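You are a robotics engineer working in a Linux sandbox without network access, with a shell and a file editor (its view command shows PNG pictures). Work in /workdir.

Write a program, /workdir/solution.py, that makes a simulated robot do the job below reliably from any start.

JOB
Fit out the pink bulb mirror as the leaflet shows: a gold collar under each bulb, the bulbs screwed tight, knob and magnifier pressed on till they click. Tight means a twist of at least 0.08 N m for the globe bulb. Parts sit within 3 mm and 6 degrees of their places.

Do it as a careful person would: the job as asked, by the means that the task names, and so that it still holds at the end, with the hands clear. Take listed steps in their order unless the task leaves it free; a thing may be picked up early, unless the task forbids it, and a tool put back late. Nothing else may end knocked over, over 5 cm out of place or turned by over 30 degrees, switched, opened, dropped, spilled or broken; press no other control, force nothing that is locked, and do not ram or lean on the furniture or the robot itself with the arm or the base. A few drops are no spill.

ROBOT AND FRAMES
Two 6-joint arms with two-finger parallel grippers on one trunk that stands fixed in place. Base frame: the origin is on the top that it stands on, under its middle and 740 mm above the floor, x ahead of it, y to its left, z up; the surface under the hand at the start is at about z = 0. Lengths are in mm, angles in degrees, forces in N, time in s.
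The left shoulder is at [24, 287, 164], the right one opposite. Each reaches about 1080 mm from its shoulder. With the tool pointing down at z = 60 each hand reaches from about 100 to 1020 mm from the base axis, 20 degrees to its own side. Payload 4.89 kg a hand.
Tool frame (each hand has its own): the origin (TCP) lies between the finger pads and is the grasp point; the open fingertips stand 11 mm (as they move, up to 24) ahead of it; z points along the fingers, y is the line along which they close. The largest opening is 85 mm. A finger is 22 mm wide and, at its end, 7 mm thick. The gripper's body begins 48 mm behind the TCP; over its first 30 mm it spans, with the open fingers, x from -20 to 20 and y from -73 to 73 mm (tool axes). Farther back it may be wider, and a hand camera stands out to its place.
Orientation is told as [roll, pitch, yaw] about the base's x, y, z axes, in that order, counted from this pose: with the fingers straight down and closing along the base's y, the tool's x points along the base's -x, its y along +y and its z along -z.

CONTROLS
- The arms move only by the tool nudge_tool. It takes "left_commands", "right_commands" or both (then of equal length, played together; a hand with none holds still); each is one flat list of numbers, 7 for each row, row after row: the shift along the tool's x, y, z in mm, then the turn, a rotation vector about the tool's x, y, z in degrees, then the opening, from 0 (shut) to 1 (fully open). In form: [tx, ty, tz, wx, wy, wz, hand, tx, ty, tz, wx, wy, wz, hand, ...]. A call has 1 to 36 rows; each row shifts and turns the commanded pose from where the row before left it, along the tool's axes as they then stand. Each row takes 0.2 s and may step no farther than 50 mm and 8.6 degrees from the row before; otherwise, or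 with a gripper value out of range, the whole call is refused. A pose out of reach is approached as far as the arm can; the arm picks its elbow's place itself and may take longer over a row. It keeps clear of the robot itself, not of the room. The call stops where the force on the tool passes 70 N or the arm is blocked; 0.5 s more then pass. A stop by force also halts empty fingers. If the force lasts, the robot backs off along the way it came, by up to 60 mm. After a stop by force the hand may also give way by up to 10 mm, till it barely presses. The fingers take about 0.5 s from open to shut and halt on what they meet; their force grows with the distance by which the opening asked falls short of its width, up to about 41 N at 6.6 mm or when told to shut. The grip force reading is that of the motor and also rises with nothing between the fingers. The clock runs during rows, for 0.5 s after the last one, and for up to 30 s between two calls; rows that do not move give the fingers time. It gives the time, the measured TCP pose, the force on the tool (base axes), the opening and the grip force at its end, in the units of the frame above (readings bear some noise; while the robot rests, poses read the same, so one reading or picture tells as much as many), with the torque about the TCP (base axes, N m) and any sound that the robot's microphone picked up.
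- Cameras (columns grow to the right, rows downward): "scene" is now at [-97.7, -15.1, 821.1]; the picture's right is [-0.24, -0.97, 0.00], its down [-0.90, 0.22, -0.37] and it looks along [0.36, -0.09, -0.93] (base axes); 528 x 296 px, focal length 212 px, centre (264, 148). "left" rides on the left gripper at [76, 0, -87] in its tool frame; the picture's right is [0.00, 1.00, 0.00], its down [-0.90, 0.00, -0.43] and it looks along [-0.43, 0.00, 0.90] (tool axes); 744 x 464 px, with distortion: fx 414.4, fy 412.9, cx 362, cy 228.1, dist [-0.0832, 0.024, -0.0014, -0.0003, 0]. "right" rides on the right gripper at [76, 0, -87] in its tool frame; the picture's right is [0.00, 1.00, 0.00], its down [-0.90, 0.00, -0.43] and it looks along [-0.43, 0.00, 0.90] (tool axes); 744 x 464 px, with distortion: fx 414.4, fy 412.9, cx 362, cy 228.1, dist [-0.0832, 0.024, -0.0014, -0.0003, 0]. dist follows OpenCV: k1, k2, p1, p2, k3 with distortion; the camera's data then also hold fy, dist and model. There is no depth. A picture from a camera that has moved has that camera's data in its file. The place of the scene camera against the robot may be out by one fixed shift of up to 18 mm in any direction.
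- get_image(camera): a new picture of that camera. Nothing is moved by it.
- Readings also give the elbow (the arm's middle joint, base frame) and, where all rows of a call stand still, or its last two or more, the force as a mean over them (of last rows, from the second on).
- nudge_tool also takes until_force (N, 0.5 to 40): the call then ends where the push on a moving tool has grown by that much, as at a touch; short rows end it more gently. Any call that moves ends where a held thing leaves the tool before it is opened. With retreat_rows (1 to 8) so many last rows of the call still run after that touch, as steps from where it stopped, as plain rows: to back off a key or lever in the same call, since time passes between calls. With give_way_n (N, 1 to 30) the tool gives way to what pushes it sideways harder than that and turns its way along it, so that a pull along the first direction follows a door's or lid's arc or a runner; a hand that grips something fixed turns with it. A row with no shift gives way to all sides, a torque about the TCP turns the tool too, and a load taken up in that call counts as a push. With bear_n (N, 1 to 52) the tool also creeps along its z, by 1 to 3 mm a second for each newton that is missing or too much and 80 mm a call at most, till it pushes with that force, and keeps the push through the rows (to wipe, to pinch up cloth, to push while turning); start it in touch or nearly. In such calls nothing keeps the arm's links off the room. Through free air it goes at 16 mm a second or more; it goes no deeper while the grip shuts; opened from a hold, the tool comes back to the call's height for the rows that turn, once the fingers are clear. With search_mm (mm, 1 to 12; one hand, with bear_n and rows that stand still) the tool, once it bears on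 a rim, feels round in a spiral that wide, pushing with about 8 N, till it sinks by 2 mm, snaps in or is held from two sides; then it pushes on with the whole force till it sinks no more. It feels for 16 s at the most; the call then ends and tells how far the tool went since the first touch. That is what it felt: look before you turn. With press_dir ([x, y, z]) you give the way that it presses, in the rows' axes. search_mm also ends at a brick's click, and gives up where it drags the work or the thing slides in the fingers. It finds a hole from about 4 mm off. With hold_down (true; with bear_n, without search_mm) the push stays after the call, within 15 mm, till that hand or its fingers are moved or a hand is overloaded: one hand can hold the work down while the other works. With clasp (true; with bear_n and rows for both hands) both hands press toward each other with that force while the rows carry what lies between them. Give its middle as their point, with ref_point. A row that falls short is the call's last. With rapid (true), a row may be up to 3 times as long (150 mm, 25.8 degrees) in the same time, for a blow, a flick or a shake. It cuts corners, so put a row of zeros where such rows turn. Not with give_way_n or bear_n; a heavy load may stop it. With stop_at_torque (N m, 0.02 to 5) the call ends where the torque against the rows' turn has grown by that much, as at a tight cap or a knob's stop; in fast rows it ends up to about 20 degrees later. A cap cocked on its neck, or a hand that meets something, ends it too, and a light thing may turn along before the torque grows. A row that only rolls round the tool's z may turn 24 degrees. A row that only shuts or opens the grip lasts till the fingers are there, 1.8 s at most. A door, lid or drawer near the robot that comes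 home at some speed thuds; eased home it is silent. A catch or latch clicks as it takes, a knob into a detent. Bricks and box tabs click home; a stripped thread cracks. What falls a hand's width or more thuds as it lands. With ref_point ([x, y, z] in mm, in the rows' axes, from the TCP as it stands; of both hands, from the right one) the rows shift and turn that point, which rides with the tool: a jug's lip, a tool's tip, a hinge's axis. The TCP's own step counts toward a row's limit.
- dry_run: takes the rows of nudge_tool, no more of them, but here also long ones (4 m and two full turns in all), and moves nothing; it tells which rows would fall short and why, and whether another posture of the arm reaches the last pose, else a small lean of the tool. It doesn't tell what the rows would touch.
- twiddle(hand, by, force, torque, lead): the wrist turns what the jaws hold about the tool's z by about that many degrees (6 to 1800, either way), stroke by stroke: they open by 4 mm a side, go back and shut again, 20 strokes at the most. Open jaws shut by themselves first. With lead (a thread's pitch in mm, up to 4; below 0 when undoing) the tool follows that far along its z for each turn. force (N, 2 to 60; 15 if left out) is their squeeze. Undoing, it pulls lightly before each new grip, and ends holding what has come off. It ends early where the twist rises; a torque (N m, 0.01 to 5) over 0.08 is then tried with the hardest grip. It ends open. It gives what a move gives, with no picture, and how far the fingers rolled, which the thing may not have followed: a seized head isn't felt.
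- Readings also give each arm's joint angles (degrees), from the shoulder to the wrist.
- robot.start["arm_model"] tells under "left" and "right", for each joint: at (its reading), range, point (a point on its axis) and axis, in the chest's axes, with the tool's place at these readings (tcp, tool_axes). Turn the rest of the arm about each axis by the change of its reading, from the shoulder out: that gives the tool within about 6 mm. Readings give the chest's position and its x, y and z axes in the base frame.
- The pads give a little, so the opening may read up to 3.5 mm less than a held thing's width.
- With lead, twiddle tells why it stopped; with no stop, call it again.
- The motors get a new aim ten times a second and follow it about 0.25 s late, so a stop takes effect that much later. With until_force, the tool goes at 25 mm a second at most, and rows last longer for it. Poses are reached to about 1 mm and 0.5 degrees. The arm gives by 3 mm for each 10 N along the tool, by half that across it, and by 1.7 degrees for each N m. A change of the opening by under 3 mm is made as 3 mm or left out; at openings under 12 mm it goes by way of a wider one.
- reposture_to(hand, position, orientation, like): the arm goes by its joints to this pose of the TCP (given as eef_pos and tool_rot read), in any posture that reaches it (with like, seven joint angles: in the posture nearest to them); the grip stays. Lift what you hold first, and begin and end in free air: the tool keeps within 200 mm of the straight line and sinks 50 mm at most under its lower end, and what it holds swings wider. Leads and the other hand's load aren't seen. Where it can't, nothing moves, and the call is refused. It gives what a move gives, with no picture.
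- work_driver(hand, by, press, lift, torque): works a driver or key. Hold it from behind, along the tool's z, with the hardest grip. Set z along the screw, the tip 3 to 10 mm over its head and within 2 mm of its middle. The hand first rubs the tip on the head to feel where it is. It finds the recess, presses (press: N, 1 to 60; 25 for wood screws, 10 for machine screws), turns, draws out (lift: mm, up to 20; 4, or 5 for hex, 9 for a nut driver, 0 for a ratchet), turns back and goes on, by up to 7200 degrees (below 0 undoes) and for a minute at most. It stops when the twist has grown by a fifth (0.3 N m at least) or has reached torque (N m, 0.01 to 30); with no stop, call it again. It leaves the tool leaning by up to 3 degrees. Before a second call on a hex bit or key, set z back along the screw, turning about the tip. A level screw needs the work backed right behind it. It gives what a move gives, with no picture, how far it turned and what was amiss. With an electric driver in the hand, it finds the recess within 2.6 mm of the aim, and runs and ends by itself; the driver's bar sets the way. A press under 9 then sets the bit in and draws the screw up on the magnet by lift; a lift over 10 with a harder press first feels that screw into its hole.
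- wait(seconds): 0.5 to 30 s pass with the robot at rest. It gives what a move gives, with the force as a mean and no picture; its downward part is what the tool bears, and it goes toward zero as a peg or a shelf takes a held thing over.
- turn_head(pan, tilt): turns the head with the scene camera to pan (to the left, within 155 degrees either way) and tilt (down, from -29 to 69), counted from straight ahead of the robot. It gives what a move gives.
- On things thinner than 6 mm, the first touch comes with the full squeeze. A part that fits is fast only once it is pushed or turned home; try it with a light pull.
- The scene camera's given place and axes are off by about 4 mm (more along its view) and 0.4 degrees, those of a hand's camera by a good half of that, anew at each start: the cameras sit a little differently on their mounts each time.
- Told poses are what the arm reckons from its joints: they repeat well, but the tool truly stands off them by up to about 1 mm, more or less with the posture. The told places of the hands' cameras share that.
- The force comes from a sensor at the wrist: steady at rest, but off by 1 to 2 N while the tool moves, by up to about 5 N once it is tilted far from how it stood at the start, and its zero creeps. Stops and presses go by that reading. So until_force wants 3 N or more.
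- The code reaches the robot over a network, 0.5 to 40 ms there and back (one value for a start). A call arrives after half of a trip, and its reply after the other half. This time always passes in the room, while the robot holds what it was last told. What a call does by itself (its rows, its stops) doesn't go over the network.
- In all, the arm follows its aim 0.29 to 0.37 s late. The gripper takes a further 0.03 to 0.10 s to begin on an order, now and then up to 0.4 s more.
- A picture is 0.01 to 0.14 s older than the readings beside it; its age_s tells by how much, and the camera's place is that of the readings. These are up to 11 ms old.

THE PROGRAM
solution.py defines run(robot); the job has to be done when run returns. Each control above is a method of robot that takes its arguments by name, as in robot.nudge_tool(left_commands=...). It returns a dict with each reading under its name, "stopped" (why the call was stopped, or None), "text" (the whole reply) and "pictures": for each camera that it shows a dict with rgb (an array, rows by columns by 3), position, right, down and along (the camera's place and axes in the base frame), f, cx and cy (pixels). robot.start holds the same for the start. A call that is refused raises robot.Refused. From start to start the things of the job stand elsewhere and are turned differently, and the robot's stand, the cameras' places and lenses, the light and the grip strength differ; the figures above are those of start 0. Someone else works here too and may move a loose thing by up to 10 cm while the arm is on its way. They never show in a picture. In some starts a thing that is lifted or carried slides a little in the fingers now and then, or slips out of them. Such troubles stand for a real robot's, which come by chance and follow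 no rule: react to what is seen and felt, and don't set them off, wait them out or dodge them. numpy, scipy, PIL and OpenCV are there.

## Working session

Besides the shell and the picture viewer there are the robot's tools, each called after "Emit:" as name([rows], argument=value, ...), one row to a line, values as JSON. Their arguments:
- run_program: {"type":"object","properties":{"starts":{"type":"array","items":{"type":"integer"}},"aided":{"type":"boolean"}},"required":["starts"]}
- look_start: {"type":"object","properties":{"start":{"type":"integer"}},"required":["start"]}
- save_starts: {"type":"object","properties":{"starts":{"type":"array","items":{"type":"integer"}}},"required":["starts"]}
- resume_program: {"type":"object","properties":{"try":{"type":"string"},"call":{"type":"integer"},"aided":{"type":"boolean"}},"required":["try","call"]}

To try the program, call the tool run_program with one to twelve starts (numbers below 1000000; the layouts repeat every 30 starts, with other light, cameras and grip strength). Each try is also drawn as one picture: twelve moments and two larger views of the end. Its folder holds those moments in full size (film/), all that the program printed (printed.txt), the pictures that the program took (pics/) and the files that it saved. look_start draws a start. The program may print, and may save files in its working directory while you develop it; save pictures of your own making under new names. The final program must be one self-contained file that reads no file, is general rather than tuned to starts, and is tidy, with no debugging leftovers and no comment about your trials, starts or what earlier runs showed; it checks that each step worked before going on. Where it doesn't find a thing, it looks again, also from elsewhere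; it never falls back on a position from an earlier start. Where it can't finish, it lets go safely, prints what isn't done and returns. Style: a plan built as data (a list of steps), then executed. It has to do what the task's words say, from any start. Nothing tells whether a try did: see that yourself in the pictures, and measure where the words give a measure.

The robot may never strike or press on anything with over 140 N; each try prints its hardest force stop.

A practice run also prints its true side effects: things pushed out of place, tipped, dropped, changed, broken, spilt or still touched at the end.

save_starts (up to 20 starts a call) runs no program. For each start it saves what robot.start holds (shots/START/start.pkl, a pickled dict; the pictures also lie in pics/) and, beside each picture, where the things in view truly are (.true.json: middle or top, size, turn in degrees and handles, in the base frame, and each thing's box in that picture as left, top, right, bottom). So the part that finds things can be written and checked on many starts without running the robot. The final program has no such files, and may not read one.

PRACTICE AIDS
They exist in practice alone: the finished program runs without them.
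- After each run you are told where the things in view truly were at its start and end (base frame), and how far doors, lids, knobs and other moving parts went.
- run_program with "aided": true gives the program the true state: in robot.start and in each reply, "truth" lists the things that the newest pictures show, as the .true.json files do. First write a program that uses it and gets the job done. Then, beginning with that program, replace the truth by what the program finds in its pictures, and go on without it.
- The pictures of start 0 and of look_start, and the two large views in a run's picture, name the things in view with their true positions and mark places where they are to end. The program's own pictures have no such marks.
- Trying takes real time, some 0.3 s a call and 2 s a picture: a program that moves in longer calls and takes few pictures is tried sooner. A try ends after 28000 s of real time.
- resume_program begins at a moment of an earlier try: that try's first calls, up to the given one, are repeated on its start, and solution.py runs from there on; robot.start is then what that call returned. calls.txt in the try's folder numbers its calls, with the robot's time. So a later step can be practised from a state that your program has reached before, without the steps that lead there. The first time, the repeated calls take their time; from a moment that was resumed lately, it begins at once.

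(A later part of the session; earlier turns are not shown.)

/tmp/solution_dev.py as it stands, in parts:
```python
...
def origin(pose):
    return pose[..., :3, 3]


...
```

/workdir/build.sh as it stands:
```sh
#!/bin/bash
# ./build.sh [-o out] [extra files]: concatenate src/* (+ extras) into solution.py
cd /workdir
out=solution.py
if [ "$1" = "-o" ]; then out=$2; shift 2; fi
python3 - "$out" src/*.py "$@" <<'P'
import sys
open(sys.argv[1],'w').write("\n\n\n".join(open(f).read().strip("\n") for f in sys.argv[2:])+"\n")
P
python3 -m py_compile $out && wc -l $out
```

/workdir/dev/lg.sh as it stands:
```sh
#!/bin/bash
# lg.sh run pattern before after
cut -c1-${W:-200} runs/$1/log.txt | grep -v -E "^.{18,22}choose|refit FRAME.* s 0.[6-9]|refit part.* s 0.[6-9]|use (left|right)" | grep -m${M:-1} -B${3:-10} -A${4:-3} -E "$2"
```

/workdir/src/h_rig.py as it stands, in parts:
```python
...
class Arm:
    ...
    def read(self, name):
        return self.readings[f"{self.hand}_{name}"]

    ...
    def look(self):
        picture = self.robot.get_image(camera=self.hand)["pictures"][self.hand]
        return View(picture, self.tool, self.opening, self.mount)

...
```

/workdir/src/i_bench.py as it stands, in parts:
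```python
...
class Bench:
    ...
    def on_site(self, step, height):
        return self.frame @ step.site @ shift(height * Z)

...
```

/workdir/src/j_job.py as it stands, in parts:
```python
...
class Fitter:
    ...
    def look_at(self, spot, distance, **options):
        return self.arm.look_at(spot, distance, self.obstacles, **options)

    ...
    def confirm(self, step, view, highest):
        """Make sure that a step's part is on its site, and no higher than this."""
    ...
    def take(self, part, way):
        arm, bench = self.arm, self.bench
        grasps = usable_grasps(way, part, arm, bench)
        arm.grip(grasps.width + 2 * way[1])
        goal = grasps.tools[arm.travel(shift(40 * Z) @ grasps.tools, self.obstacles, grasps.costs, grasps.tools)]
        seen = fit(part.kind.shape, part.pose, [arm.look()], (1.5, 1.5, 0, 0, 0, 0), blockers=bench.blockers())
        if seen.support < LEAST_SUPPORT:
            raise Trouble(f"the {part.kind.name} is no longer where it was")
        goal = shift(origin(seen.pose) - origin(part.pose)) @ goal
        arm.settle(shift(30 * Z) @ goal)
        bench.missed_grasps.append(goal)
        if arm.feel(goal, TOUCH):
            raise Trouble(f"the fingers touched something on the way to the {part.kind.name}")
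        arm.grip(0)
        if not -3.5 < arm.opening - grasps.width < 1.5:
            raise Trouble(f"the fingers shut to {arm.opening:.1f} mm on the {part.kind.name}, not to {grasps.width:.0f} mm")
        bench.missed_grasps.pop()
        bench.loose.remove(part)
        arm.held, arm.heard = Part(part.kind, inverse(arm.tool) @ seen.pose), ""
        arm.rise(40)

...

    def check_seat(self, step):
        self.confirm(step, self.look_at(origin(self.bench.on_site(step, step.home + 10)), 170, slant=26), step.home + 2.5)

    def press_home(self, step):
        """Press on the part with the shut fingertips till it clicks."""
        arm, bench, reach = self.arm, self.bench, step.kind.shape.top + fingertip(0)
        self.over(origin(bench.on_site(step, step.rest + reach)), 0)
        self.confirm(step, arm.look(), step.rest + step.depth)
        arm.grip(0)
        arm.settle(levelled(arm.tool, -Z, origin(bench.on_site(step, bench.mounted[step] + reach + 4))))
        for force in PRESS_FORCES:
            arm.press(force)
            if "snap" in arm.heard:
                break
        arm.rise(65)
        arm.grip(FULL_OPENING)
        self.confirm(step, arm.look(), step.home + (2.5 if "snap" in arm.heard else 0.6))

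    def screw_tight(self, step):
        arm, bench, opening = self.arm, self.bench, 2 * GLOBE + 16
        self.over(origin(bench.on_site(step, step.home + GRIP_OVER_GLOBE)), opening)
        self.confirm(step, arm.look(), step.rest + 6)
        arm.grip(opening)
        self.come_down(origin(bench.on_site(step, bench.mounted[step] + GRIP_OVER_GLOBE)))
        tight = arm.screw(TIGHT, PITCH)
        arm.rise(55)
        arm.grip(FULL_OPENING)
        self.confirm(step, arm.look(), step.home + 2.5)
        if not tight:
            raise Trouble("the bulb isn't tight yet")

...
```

Emit:
run_program(starts=[0,1,2,3,4,5,12,23], aided=true)

```text
start 0: the program ran to its end; ended at 1344 s after 551 calls; force stops 0; side effects: none; picture: runs/017_start0/film.png
truly, at the start (base frame, mm): mirror frame middle [280.0, -25.0, 26.0], turned -90.0 degrees; bulb collar middle [247.0, 295.0, 7.0], turned -74.0 degrees; bulb collar middle [133.0, 314.0, 7.0], turned 39.0 degrees; bulb collar middle [497.0, 220.0, 7.0], turned 104.0 degrees; bulb collar middle [87.0, 147.0, 7.0], turned -29.0 degrees; bulb collar middle [243.0, 187.0, 7.0], turned -36.0 degrees; globe bulb middle [87.0, -187.0, 17.0], turned 41.0 degrees; globe bulb middle [267.0, -320.0, 17.0], turned -162.0 degrees; globe bulb middle [324.0, -225.0, 17.0], turned -35.0 degrees; globe bulb middle [322.0, -399.0, 17.0], turned 40.0 degrees; dimmer knob middle [330.0, 266.0, 10.0], turned 37.0 degrees; round magnifier middle [399.0, 226.0, 7.0], turned -79.0 degrees; mirror leaflet middle [562.0, -48.0, 133.0], turned -90.0 degrees; bulb rack middle [305.0, -270.0, 15.0], turned -90.0 degrees; grommet cover middle [367.0, 425.0, 7.0], turned -90.0 degrees
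truly, at the end (base frame, mm): mirror frame middle [279.0, -25.0, 26.0], turned -90.0 degrees; bulb collar middle [340.0, 92.0, 35.0], turned -114.0 degrees; bulb collar middle [235.0, 93.0, 35.0], turned 39.0 degrees; bulb collar middle [381.0, -26.0, 35.0], turned 83.0 degrees; bulb collar middle [338.0, -144.0, 35.0], turned 21.0 degrees; bulb collar middle [233.0, -143.0, 35.0], turned -36.0 degrees; globe bulb middle [235.0, 93.0, 68.0], turned 50.0 degrees; globe bulb middle [381.0, -26.0, 68.0], turned -171.0 degrees; globe bulb middle [340.0, 92.0, 68.0], turned -80.0 degrees; globe bulb middle [233.0, -143.0, 68.0], turned -18.0 degrees; globe bulb middle [338.0, -144.0, 68.0], turned -84.0 degrees; dimmer knob middle [174.0, -86.0, 41.0], turned -15.0 degrees; round magnifier middle [177.0, 31.0, 38.0], turned -99.0 degrees; grommet cover middle [367.0, 425.0, 7.0], turned -90.0 degrees; mirror leaflet middle [562.0, -48.0, 133.0], turned -90.0 degrees; cable grommet middle [387.0, 505.0, 10.0], turned -90.0 degrees
[728] bulb 2: the frame isn't where it was last seen
[943] bulb 4: the fingers shut to 46.6 mm on the bulb, not to 45 mm
[970] bulb 4: the fingers shut to 46.6 mm on the bulb, not to 45 mm
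[1344] The mirror is fitted out.

start 1: the program ran to its end; ended at 1242 s after 486 calls; force stops 0; side effects: none; picture: runs/017_start1/film.png
truly, at the start (base frame, mm): mirror frame middle [310.0, -13.0, 26.0], turned -88.0 degrees; bulb collar middle [353.0, 199.0, 7.0], turned 116.0 degrees; bulb collar middle [168.0, 208.0, 7.0], turned 67.0 degrees; bulb collar middle [277.0, 245.0, 7.0], turned -95.0 degrees; bulb collar middle [349.0, 302.0, 7.0], turned -87.0 degrees; bulb collar middle [40.0, 236.0, 7.0], turned -130.0 degrees; globe bulb middle [250.0, -392.0, 17.0], turned 160.0 degrees; globe bulb middle [117.0, -268.0, 17.0], turned -84.0 degrees; globe bulb middle [279.0, -224.0, 17.0], turned 14.0 degrees; globe bulb middle [122.0, -63.0, 17.0], turned 99.0 degrees; globe bulb middle [355.0, -372.0, 17.0], turned -84.0 degrees; dimmer knob middle [442.0, 179.0, 10.0], turned -158.0 degrees; round magnifier middle [497.0, 305.0, 7.0], turned -168.0 degrees; mirror leaflet middle [580.0, -6.0, 133.0], turned -90.0 degrees; bulb rack middle [305.0, -270.0, 15.0], turned -90.0 degrees; grommet cover middle [367.0, 425.0, 7.0], turned -90.0 degrees
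truly, at the end (base frame, mm): mirror frame middle [311.0, -9.0, 26.0], turned -88.0 degrees; bulb collar middle [367.0, 111.0, 35.0], turned 119.0 degrees; bulb collar middle [270.0, -129.0, 35.0], turned 39.0 degrees; bulb collar middle [374.0, -124.0, 35.0], turned -119.0 degrees; bulb collar middle [412.0, -5.0, 35.0], turned -95.0 degrees; bulb collar middle [261.0, 107.0, 35.0], turned -117.0 degrees; globe bulb middle [270.0, -128.0, 68.0], turned -68.0 degrees; globe bulb middle [413.0, -5.0, 68.0], turned -83.0 degrees; globe bulb middle [261.0, 108.0, 68.0], turned -57.0 degrees; globe bulb middle [366.0, 112.0, 68.0], turned 170.0 degrees; globe bulb middle [375.0, -124.0, 68.0], turned 72.0 degrees; dimmer knob middle [209.0, -74.0, 41.0], turned 160.0 degrees; round magnifier middle [207.0, 43.0, 38.0], turned 134.0 degrees; nylon roller middle [302.0, 390.0, 4.0], turned -90.0 degrees; grommet cover middle [367.0, 425.0, 7.0], turned -90.0 degrees; mirror leaflet middle [580.0, -6.0, 133.0], turned -90.0 degrees
[1063] bulb 5: the fingers shut to 46.8 mm on the bulb, not to 45 mm
[1242] The mirror is fitted out.

start 2: the program ran to its end; ended at 1157 s after 479 calls; force stops 0; side effects: none; picture: runs/017_start2/film.png
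truly, at the start (base frame, mm): mirror frame middle [369.0, -91.0, 26.0], turned -92.0 degrees; bulb collar middle [242.0, 215.0, 7.0], turned 77.0 degrees; bulb collar middle [338.0, 138.0, 7.0], turned -166.0 degrees; bulb collar middle [381.0, 262.0, 7.0], turned -176.0 degrees; bulb collar middle [230.0, 115.0, 7.0], turned 162.0 degrees; bulb collar middle [450.0, 287.0, 7.0], turned -66.0 degrees; globe bulb middle [71.0, -144.0, 17.0], turned 172.0 degrees; globe bulb middle [244.0, -375.0, 17.0], turned -25.0 degrees; globe bulb middle [407.0, -425.0, 17.0], turned -33.0 degrees; globe bulb middle [505.0, -385.0, 17.0], turned -101.0 degrees; dimmer knob middle [423.0, 150.0, 10.0], turned 142.0 degrees; round magnifier middle [588.0, 196.0, 7.0], turned 60.0 degrees; mirror leaflet middle [624.0, -75.0, 133.0], turned -90.0 degrees; bulb rack middle [355.0, -320.0, 15.0], turned -90.0 degrees
truly, at the end (base frame, mm): mirror frame middle [366.0, -89.0, 26.0], turned -92.0 degrees; bulb collar middle [326.0, 30.0, 35.0], turned 85.0 degrees; bulb collar middle [422.0, -210.0, 35.0], turned -178.0 degrees; bulb collar middle [317.0, -205.0, 35.0], turned -178.0 degrees; bulb collar middle [431.0, 27.0, 35.0], turned -169.0 degrees; bulb collar middle [468.0, -93.0, 35.0], turned -78.0 degrees; globe bulb middle [422.0, -209.0, 68.0], turned -175.0 degrees; globe bulb middle [468.0, -93.0, 68.0], turned -122.0 degrees; globe bulb middle [431.0, 27.0, 68.0], turned 8.0 degrees; globe bulb middle [317.0, -205.0, 68.0], turned -40.0 degrees; globe bulb middle [326.0, 31.0, 68.0], turned 70.0 degrees; dimmer knob middle [260.0, -147.0, 41.0], turned 110.0 degrees; round magnifier middle [267.0, -30.0, 38.0], turned 18.0 degrees; bulb rack middle [355.0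, -320.0, 15.0], turned -90.0 degrees; mirror leaflet middle [624.0, -75.0, 133.0], turned -90.0 degrees
[950] bulb 4: the frame isn't where it was last seen
[1157] The mirror is fitted out.

start 3: the program ran to its end; ended at 1136 s after 423 calls; force stops 0; side effects: none; picture: runs/017_start3/film.png
truly, at the start (base frame, mm): mirror frame middle [304.0, 49.0, 26.0], turned -90.0 degrees; bulb collar middle [58.0, 263.0, 7.0], turned 35.0 degrees; bulb collar middle [482.0, 336.0, 7.0], turned 73.0 degrees; bulb collar middle [257.0, 291.0, 7.0], turned -44.0 degrees; bulb collar middle [351.0, 323.0, 7.0], turned -7.0 degrees; globe bulb middle [548.0, -227.0, 17.0], turned 37.0 degrees; globe bulb middle [292.0, -262.0, 17.0], turned -63.0 degrees; globe bulb middle [83.0, -253.0, 17.0], turned 151.0 degrees; globe bulb middle [120.0, 72.0, 17.0], turned 71.0 degrees; globe bulb middle [398.0, -231.0, 17.0], turned 152.0 degrees; dimmer knob middle [371.0, 414.0, 10.0], turned -54.0 degrees; round magnifier middle [254.0, 392.0, 7.0], turned -171.0 degrees; mirror leaflet middle [574.0, 75.0, 133.0], turned -90.0 degrees; grommet cover middle [367.0, 525.0, 7.0], turned -90.0 degrees; bulb rack middle [305.0, -170.0, 15.0], turned -90.0 degrees
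truly, at the end (base frame, mm): mirror frame middle [302.0, 49.0, 26.0], turned -90.0 degrees; bulb collar middle [257.0, 167.0, 35.0], turned 25.0 degrees; bulb collar middle [257.0, -69.0, 35.0], turned -153.0 degrees; bulb collar middle [404.0, 49.0, 35.0], turned 43.0 degrees; bulb collar middle [362.0, 167.0, 35.0], turned -64.0 degrees; bulb collar middle [362.0, -69.0, 35.0], turned -17.0 degrees; globe bulb middle [362.0, -69.0, 68.0], turned -32.0 degrees; globe bulb middle [362.0, 167.0, 68.0], turned 11.0 degrees; globe bulb middle [404.0, 49.0, 68.0], turned -65.0 degrees; globe bulb middle [257.0, 167.0, 68.0], turned 72.0 degrees; globe bulb middle [257.0, -69.0, 68.0], turned -76.0 degrees; dimmer knob middle [198.0, -13.0, 41.0], turned -95.0 degrees; round magnifier middle [200.0, 104.0, 38.0], turned -131.0 degrees; mirror leaflet middle [574.0, 75.0, 133.0], turned -90.0 degrees
truly, parts that move: returns carton left bottom flap turns from 90 (shut) to 0 (open) degrees: 0 at the start, 0 to 0 on the way, 0 at the end; returns carton left wall turns from 90 (shut) to 0 (open) degrees: 2 at the start, 2 to 2 on the way, 2 at the end
[1136] The mirror is fitted out.

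start 4: the program ran to its end; ended at 1114 s after 424 calls; force stops 0; side effects: none; picture: runs/017_start4/film.png
truly, at the start (base frame, mm): mirror frame middle [280.0, -25.0, 26.0], turned -90.0 degrees; bulb collar middle [42.0, 206.0, 7.0], turned -114.0 degrees; bulb collar middle [124.0, 227.0, 7.0], turned 48.0 degrees; bulb collar middle [231.0, 316.0, 7.0], turned -92.0 degrees; bulb collar middle [231.0, 191.0, 7.0], turned -51.0 degrees; bulb collar middle [396.0, 196.0, 7.0], turned 169.0 degrees; globe bulb middle [109.0, -260.0, 17.0], turned -154.0 degrees; globe bulb middle [510.0, -343.0, 17.0], turned -47.0 degrees; globe bulb middle [94.0, -79.0, 17.0], turned -31.0 degrees; globe bulb middle [285.0, -370.0, 17.0], turned -166.0 degrees; globe bulb middle [178.0, -367.0, 17.0], turned 49.0 degrees; round magnifier middle [319.0, 192.0, 7.0], turned 175.0 degrees; mirror leaflet middle [557.0, -1.0, 133.0], turned -88.0 degrees; bulb rack middle [305.0, -270.0, 15.0], turned -90.0 degrees; grommet cover middle [367.0, 425.0, 7.0], turned -90.0 degrees
truly, at the end (base frame, mm): mirror frame middle [278.0, -24.0, 26.0], turned -90.0 degrees; bulb collar middle [233.0, 93.0, 35.0], turned -93.0 degrees; bulb collar middle [234.0, -143.0, 35.0], turned -51.0 degrees; bulb collar middle [340.0, -142.0, 35.0], turned 120.0 degrees; bulb collar middle [337.0, 94.0, 35.0], turned -80.0 degrees; bulb collar middle [380.0, -23.0, 35.0], turned 130.0 degrees; globe bulb middle [380.0, -23.0, 68.0], turned 134.0 degrees; globe bulb middle [337.0, 94.0, 68.0], turned -155.0 degrees; globe bulb middle [234.0, -142.0, 68.0], turned -78.0 degrees; globe bulb middle [232.0, 94.0, 68.0], turned -58.0 degrees; globe bulb middle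 [339.0, -142.0, 68.0], turned -138.0 degrees; dimmer knob middle [174.0, -87.0, 41.0], turned 63.0 degrees; round magnifier middle [176.0, 30.0, 38.0], turned 125.0 degrees; mirror leaflet middle [557.0, -1.0, 133.0], turned -88.0 degrees; grommet cover middle [367.0, 425.0, 7.0], turned -90.0 degrees; cable grommet middle [387.0, 505.0, 10.0], turned -90.0 degrees
[1114] The mirror is fitted out.

start 5: the program ran to its end; ended at 1213 s after 476 calls; force stops 0; side effects: none; picture: runs/017_start5/film.png
truly, at the start (base frame, mm): mirror frame middle [250.0, -93.0, 26.0], turned 104.0 degrees; bulb collar middle [167.0, 148.0, 7.0], turned 28.0 degrees; bulb collar middle [404.0, 259.0, 7.0], turned -88.0 degrees; bulb collar middle [195.0, 253.0, 7.0], turned -143.0 degrees; bulb collar middle [457.0, 187.0, 7.0], turned 146.0 degrees; bulb collar middle [467.0, 98.0, 7.0], turned -111.0 degrees; globe bulb middle [276.0, -385.0, 17.0], turned -38.0 degrees; globe bulb middle [436.0, -386.0, 18.0], turned 33.0 degrees; globe bulb middle [463.0, -141.0, 17.0], turned -88.0 degrees; globe bulb middle [328.0, -481.0, 17.0], turned -43.0 degrees; dimmer knob middle [306.0, 165.0, 10.0], turned 110.0 degrees; round magnifier middle [541.0, 269.0, 7.0], turned -10.0 degrees; mirror leaflet middle [624.0, -80.0, 133.0], turned -92.0 degrees; bulb rack middle [355.0, -320.0, 15.0], turned -90.0 degrees; grommet cover middle [417.0, 375.0, 7.0], turned -90.0 degrees; cable grommet middle [437.0, 455.0, 10.0], turned -90.0 degrees
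truly, at the end (base frame, mm): mirror frame middle [248.0, -93.0, 26.0], turned 104.0 degrees; bulb collar middle [264.0, 32.0, 35.0], turned 42.0 degrees; bulb collar middle [219.0, -222.0, 35.0], turned -144.0 degrees; bulb collar middle [321.0, -196.0, 35.0], turned 171.0 degrees; bulb collar middle [162.0, 7.0, 35.0], turned 120.0 degrees; bulb collar middle [149.0, -118.0, 35.0], turned -157.0 degrees; globe bulb middle [320.0, -197.0, 68.0], turned -72.0 degrees; globe bulb middle [218.0, -222.0, 68.0], turned -159.0 degrees; globe bulb middle [264.0, 33.0, 68.0], turned -88.0 degrees; globe bulb middle [162.0, 7.0, 68.0], turned -115.0 degrees; globe bulb middle [149.0, -117.0, 68.0], turned 102.0 degrees; dimmer knob middle [334.0, -8.0, 41.0], turned 113.0 degrees; round magnifier middle [361.0, -122.0, 38.0], turned -67.0 degrees; bulb rack middle [355.0, -319.0, 15.0], turned -90.0 degrees; mirror leaflet middle [624.0, -80.0, 133.0], turned -92.0 degrees
[1030] bulb 4: the frame isn't where it was last seen
[1213] The mirror is fitted out.

start 12: the program ran to its end; ended at 1115 s after 451 calls; force stops 0; side effects: none; picture: runs/017_start12/film.png
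truly, at the start (base frame, mm): mirror frame middle [219.0, -50.0, 26.0], turned 176.0 degrees; bulb collar middle [347.0, 223.0, 7.0], turned -83.0 degrees; bulb collar middle [430.0, 185.0, 7.0], turned 138.0 degrees; bulb collar middle [272.0, 248.0, 7.0], turned -118.0 degrees; bulb collar middle [326.0, 342.0, 7.0], turned -90.0 degrees; bulb collar middle [412.0, 340.0, 7.0], turned 100.0 degrees; globe bulb middle [189.0, -270.0, 46.0], turned -90.0 degrees; globe bulb middle [346.0, -381.0, 17.0], turned 7.0 degrees; globe bulb middle [305.0, -270.0, 46.0], turned -90.0 degrees; globe bulb middle [467.0, -292.0, 17.0], turned -82.0 degrees; dimmer knob middle [203.0, 268.0, 10.0], turned -139.0 degrees; round magnifier middle [521.0, 300.0, 7.0], turned 110.0 degrees; mirror leaflet middle [574.0, -25.0, 133.0], turned -90.0 degrees; grommet cover middle [367.0, 425.0, 7.0], turned -90.0 degrees; nylon roller middle [302.0, 390.0, 4.0], turned -90.0 degrees; bulb rack middle [305.0, -270.0, 15.0], turned -90.0 degrees
truly, at the end (base frame, mm): mirror frame middle [246.0, -44.0, 26.0], turned 174.0 degrees; bulb collar middle [357.0, -117.0, 35.0], turned -90.0 degrees; bulb collar middle [368.0, -13.0, 35.0], turned 132.0 degrees; bulb collar middle [123.0, -91.0, 35.0], turned -128.0 degrees; bulb collar middle [235.0, -146.0, 35.0], turned -156.0 degrees; bulb collar middle [134.0, 14.0, 35.0], turned -33.0 degrees; globe bulb middle [235.0, -146.0, 68.0], turned -65.0 degrees; globe bulb middle [357.0, -117.0, 68.0], turned 14.0 degrees; globe bulb middle [122.0, -91.0, 68.0], turned -136.0 degrees; globe bulb middle [369.0, -13.0, 68.0], turned -19.0 degrees; globe bulb middle [134.0, 14.0, 68.0], turned -41.0 degrees; dimmer knob middle [196.0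, 66.0, 41.0], turned 175.0 degrees; round magnifier middle [312.0, 51.0, 38.0], turned 71.0 degrees; nylon roller middle [302.0, 390.0, 4.0], turned -90.0 degrees; grommet cover middle [367.0, 425.0, 7.0], turned -90.0 degrees; mirror leaflet middle [574.0, -25.0, 133.0], turned -90.0 degrees
[1116] The mirror is fitted out.

start 23: the program ran to its end; ended at 1287 s after 504 calls; force stops 0; side effects: none; picture: runs/017_start23/film.png
truly, at the start (base frame, mm): mirror frame middle [330.0, -75.0, 26.0], turned -90.0 degrees; bulb collar middle [318.0, 152.0, 7.0], turned 113.0 degrees; bulb collar middle [61.0, 82.0, 7.0], turned 176.0 degrees; bulb collar middle [442.0, 315.0, 7.0], turned -90.0 degrees; bulb collar middle [168.0, 209.0, 7.0], turned -92.0 degrees; bulb collar middle [483.0, 117.0, 7.0], turned -5.0 degrees; globe bulb middle [559.0, -349.0, 17.0], turned -47.0 degrees; globe bulb middle [80.0, -258.0, 17.0], turned 141.0 degrees; globe bulb middle [327.0, -254.0, 17.0], turned -21.0 degrees; globe bulb middle [217.0, -285.0, 46.0], turned -86.0 degrees; globe bulb middle [367.0, -378.0, 17.0], turned -150.0 degrees; dimmer knob middle [421.0, 108.0, 10.0], turned -137.0 degrees; round magnifier middle [452.0, 209.0, 7.0], turned -135.0 degrees; mirror leaflet middle [624.0, -54.0, 133.0], turned -90.0 degrees; bulb rack middle [355.0, -320.0, 15.0], turned -90.0 degrees; grommet cover middle [417.0, 375.0, 7.0], turned -90.0 degrees
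truly, at the end (base frame, mm): mirror frame middle [327.0, -74.0, 26.0], turned -90.0 degrees; bulb collar middle [387.0, 45.0, 35.0], turned 123.0 degrees; bulb collar middle [283.0, -192.0, 35.0], turned -171.0 degrees; bulb collar middle [429.0, -73.0, 35.0], turned -100.0 degrees; bulb collar middle [282.0, 44.0, 35.0], turned -102.0 degrees; bulb collar middle [387.0, -192.0, 35.0], turned -5.0 degrees; globe bulb middle [282.0, 44.0, 68.0], turned -48.0 degrees; globe bulb middle [429.0, -74.0, 68.0], turned 80.0 degrees; globe bulb middle [387.0, 44.0, 68.0], turned -88.0 degrees; globe bulb middle [388.0, -192.0, 68.0], turned -75.0 degrees; globe bulb middle [283.0, -192.0, 68.0], turned 179.0 degrees; dimmer knob middle [224.0, -136.0, 41.0], turned -157.0 degrees; round magnifier middle [225.0, -19.0, 38.0], turned -155.0 degrees; bulb rack middle [355.0, -320.0, 15.0], turned -90.0 degrees; mirror leaflet middle [624.0, -54.0, 133.0], turned -90.0 degrees
[1075] bulb 4: the frame isn't where it was last seen
[1287] The mirror is fitted out.
```

```bash
cd /workdir && mkdir -p keep && cp -r src keep/src_017; for r in 017_start0 017_start2 017_start5 017_start23; do echo == $r; M=1 W=150 dev/lg.sh $r "frame isn't" 5 0; done; echo; M=1 W=170 dev/lg.sh 017_start0 "shut to 46" 4 0; M=1 W=170 dev/lg.sh 017_start1 "shut to 46" 4 0; grep -h "> take" runs/017*/log.txt | awk '{print $7}' | sort -n | uniq -c | tr '\n' ' '; grep -c -E "dry|unreach" runs/017*/log.txt; tail -qn1 runs/017*/log.txt
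```

```text
== 017_start0
[ 336  638.9 p67]    nudge_tool right {'until_force': 5} [341.3, -143.5, 100.9] F [-0.3, -0.9, 0.2] op 61.0  
[ 337  716.4 p67]    twiddle right {'by': 1500, 'force': 15, 'torque': 0.2, 'lead': 2.8} [339.0, -144.0, 93.6] F [-0.8, -0.9, 0.2] op 64.0 the twist a
[ 340  719.2 p68] confirm bulb 2 v68 87.5
[ 340  719.2 p68]      refit FRAME [0.2 0.4 0. ] s 0.55 n 84
[ 340  719.2 p68] hunt_frame
[ 346  728.0 p70] PRINT bulb 2: the frame isn't where it was last seen
== 017_start2
[ 400  903.3 p73]    twiddle left {'by': 1500, 'force': 15, 'torque': 0.2, 'lead': 2.8} [317.9, -205.7, 99.6] F [0.5, 0.2, -0.5] op 64.3  {'fingers ro
[ 401  937.6 p73]    twiddle left {'by': 1500, 'force': 15, 'torque': 0.2, 'lead': 2.8} [316.9, -205.3, 99.8] F [0.4, 0.3, -0.7] op 64.3 the twist at 
[ 404  940.2 p74] confirm bulb 4 v74 87.5
[ 404  940.2 p74]      refit FRAME [0.2 0.7 0. ] s 0.55 n 102
[ 404  940.2 p74] hunt_frame
[ 410  949.8 p76] PRINT bulb 4: the frame isn't where it was last seen
== 017_start5
[ 418  942.7 p82]    nudge_tool right {'until_force': 5} [264.9, 31.9, 101.3] F [-1.1, -0.1, 0.4] op 61.2  
[ 419 1019.0 p82]    twiddle right {'by': 1500, 'force': 15, 'torque': 0.2, 'lead': 2.8} [262.4, 32.9, 94.5] F [-1.2, 0.7, 0.5] op 65.6 the twist at t
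[ 422 1021.6 p83] confirm bulb 4 v83 87.5
[ 422 1021.6 p83]      refit FRAME [-0.9 -0.   0. ] s 0.53 n 89
[ 422 1021.6 p83] hunt_frame
[ 428 1030.1 p85] PRINT bulb 4: the frame isn't where it was last seen
== 017_start23
[ 426 1038.2 p82]    twiddle right {'by': 1500, 'force': 15, 'torque': 0.2, 'lead': 2.8} [284.2, -191.7, 97.8] F [-0.5, 0.4, 0.8] op 63.9  {'fingers r
[ 427 1063.0 p82]    twiddle right {'by': 1500, 'force': 15, 'torque': 0.2, 'lead': 2.8} [283.6, -191.5, 98.2] F [-0.3, 0.2, 0.6] op 64.4 the twist at
[ 430 1065.8 p83] confirm bulb 4 v83 87.5
[ 430 1065.8 p83]      refit FRAME [-1.2 -0.1  0. ] s 0.52 n 97
[ 430 1065.8 p83] hunt_frame
[ 436 1075.0 p85] PRINT bulb 4: the frame isn't where it was last seen

[ 411  918.2 p81] inspect bulb@[ 311. -220.   22.]/0.88
[ 417  928.7 p83]  -> inspect bulb@[ 310. -220.   23.]/0.82 err [1.1 0.4 0.4] tilt 72/72 cpu 1.3
[ 417  928.7 p83] take bulb@[ 310. -220.   23.]/0.82 (by_the_globe_anyhow 5 3)
[ 423  941.4 p84]    nudge_tool right {'until_force': 5} [303.8, -216.9, 37.0] F [-1.8, -1.1, -0.9] op 55.1  
[ 424  943.4 p84] PRINT bulb 4: the fingers shut to 46.6 mm on the bulb, not to 45 mm
[ 412 1035.7 p80] inspect bulb@[ 265. -218.   22.]/0.82
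[ 418 1044.5 p82]  -> inspect bulb@[ 266. -218.   21.]/0.83 err [ 1.4  1.  -0.7] tilt 72/72 cpu 1.0
[ 418 1044.5 p82] take bulb@[ 266. -218.   21.]/0.83 (by_the_globe_anyhow 5 3)
[ 425 1061.5 p83]    nudge_tool left {'until_force': 5} [258.8, -216.6, 35.3] F [0.1, 0.1, 0.3] op 55.1  
[ 426 1062.8 p83] PRINT bulb 5: the fingers shut to 46.8 mm on the bulb, not to 45 mm
    100 op runs/017_start0/log.txt:6
runs/017_start1/log.txt:0
runs/017_start12/log.txt:4
runs/017_start2/log.txt:11
runs/017_start23/log.txt:2
runs/017_start3/log.txt:0
runs/017_start4/log.txt:3
runs/017_start5/log.txt:0
[ 551 1344.1 p104] END real 789 cpu 107
[ 486 1241.5 p92] END real 778 cpu 103
[ 451 1115.5 p83] END real 717 cpu 98
[ 479 1157.1 p90] END real 721 cpu 98
[ 504 1287.3 p100] END real 802 cpu 123
[ 423 1136.0 p80] END real 731 cpu 93
[ 424 1114.1 p80] END real 702 cpu 82
[ 476 1212.7 p93] END real 747 cpu 102
```

View /workdir/runs/017_start12/film.png

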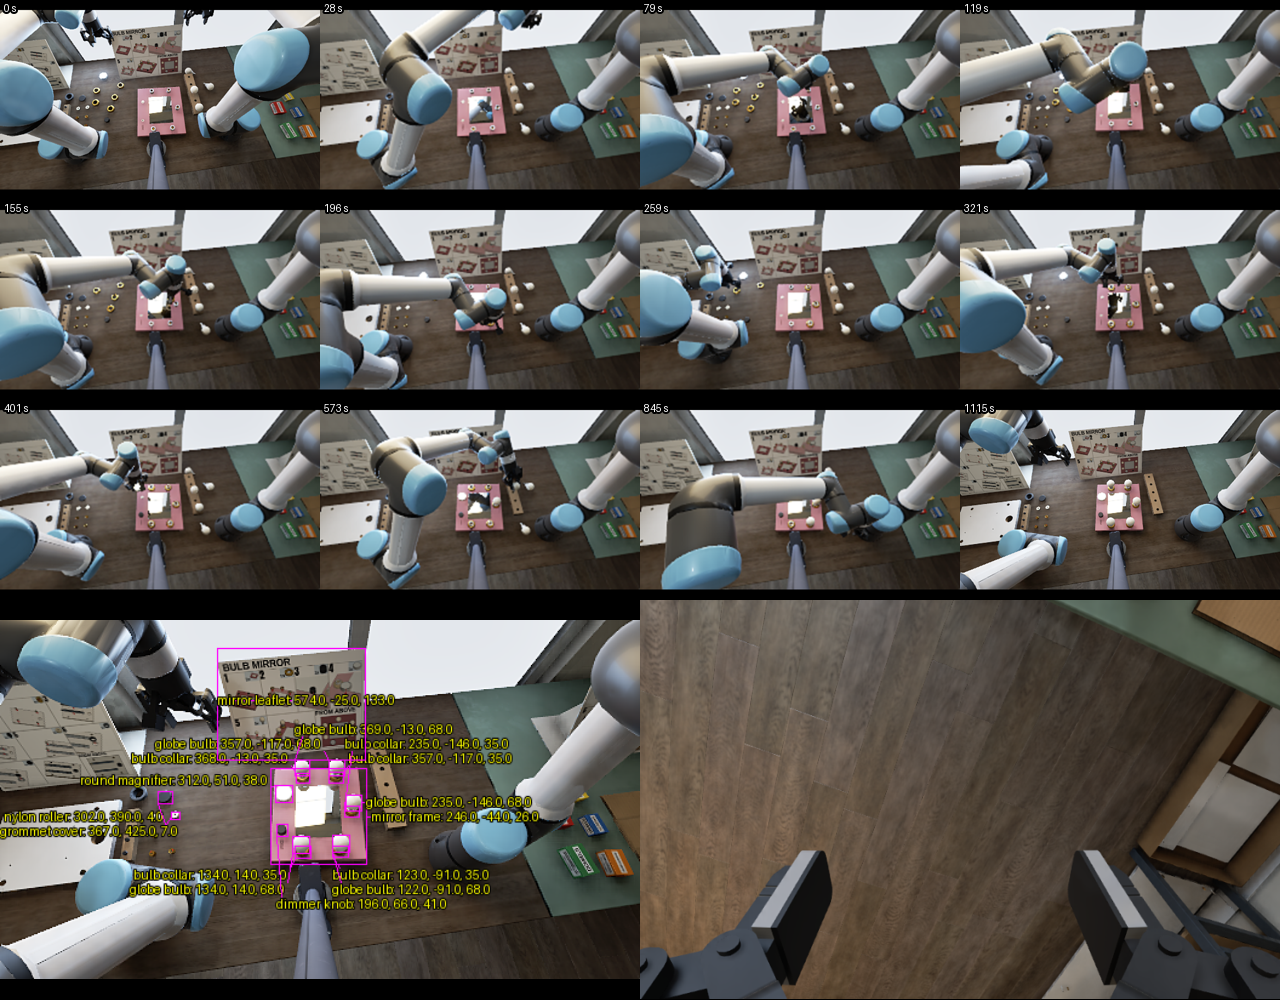

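```bash
cd /workdir && python3 - <<'E'
p='src/j_job.py'; s=open(p).read()
s=s.replace('''    def check_seat(self, step):
        self.confirm(step, self.look_at(origin(self.bench.on_site(step, step.home + 10)), 170, slant=26), step.home + 2.5)
''','''    def check_seat(self, step, tolerance=2.5):
        view = self.look_at(origin(self.bench.on_site(step, step.home + step.kind.rim[1])), 170, slant=26)
        self.confirm(step, view, step.home + tolerance)
''')
s=s.replace('''        self.confirm(step, arm.look(), step.home + (2.5 if "snap" in arm.heard else 0.6))''','''        self.check_seat(step, 2.5 if "snap" in arm.heard else 0.6)''')
s=s.replace('''        self.confirm(step, arm.look(), step.home + 2.5)
        if not tight''','''        self.check_seat(step)
        if not tight''')
s=s.replace("if not -3.5 < arm.opening - grasps.width < 1.5:","if abs(arm.opening - grasps.width) > 3.5:")
open(p,'w').write(s)
E
grep -h -E "dry|unreach" runs/017*/log.txt | cut -c18-200 | sort | uniq -c | sort -rn | head -8; ./build.sh dev/log.py
```

```text
      1 ]    dry row 9, 10, 11, 13, 14 (row 9: the arm would meet the robot's body; short by 5.0 mm and 7.0 degrees; no clear posture reaches the last pose from here; it does with the too
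      1 ]    dry row 8, 9, 11, 12 (row 8: the arm would meet the robot's body; short by 7.0 mm and 7.0 degrees; no clear posture reaches the last pose from here; it does with the tool tur
      1 ]    dry row 5, 6, 8, 9 (row 5: the arm would meet the robot's body; short by 4.0 mm and 2.0 degrees; no clear posture reaches the last pose from here; it does with the tool turne
      1 ]    dry row 4 (row 4: the arm would meet the other arm; short by 10.0 mm and 0.0 degrees; another posture of the arm reaches the last pose)
      1     dry row 9, 10 (row 9: the arm would meet the robot's body; short by 25.0 mm and 0.0 degrees; another posture of the arm reaches the last pose)
      1     dry row 7, 9, 10 (row 7: the arm would meet the robot's body; short by 4.0 mm and 0.0 degrees; no clear posture reaches the last pose from here; it does with the tool turned 
      1     dry row 3, 4, 5, 21, 22, 23, 24, 26, 27 (row 3: the arm would meet the other arm; short by 14.0 mm and 0.0 degrees; no clear posture reaches the last pose from here; it does 
      1     dry row 3, 4, 5, 19, 20, 21, 22, 23, 24, 25, 26, 28, 29, 30 (row 3: the arm would meet the other arm; short by 14.0 mm and 0.0 degrees; no clear posture reaches the last pose
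1743 solution.py
```

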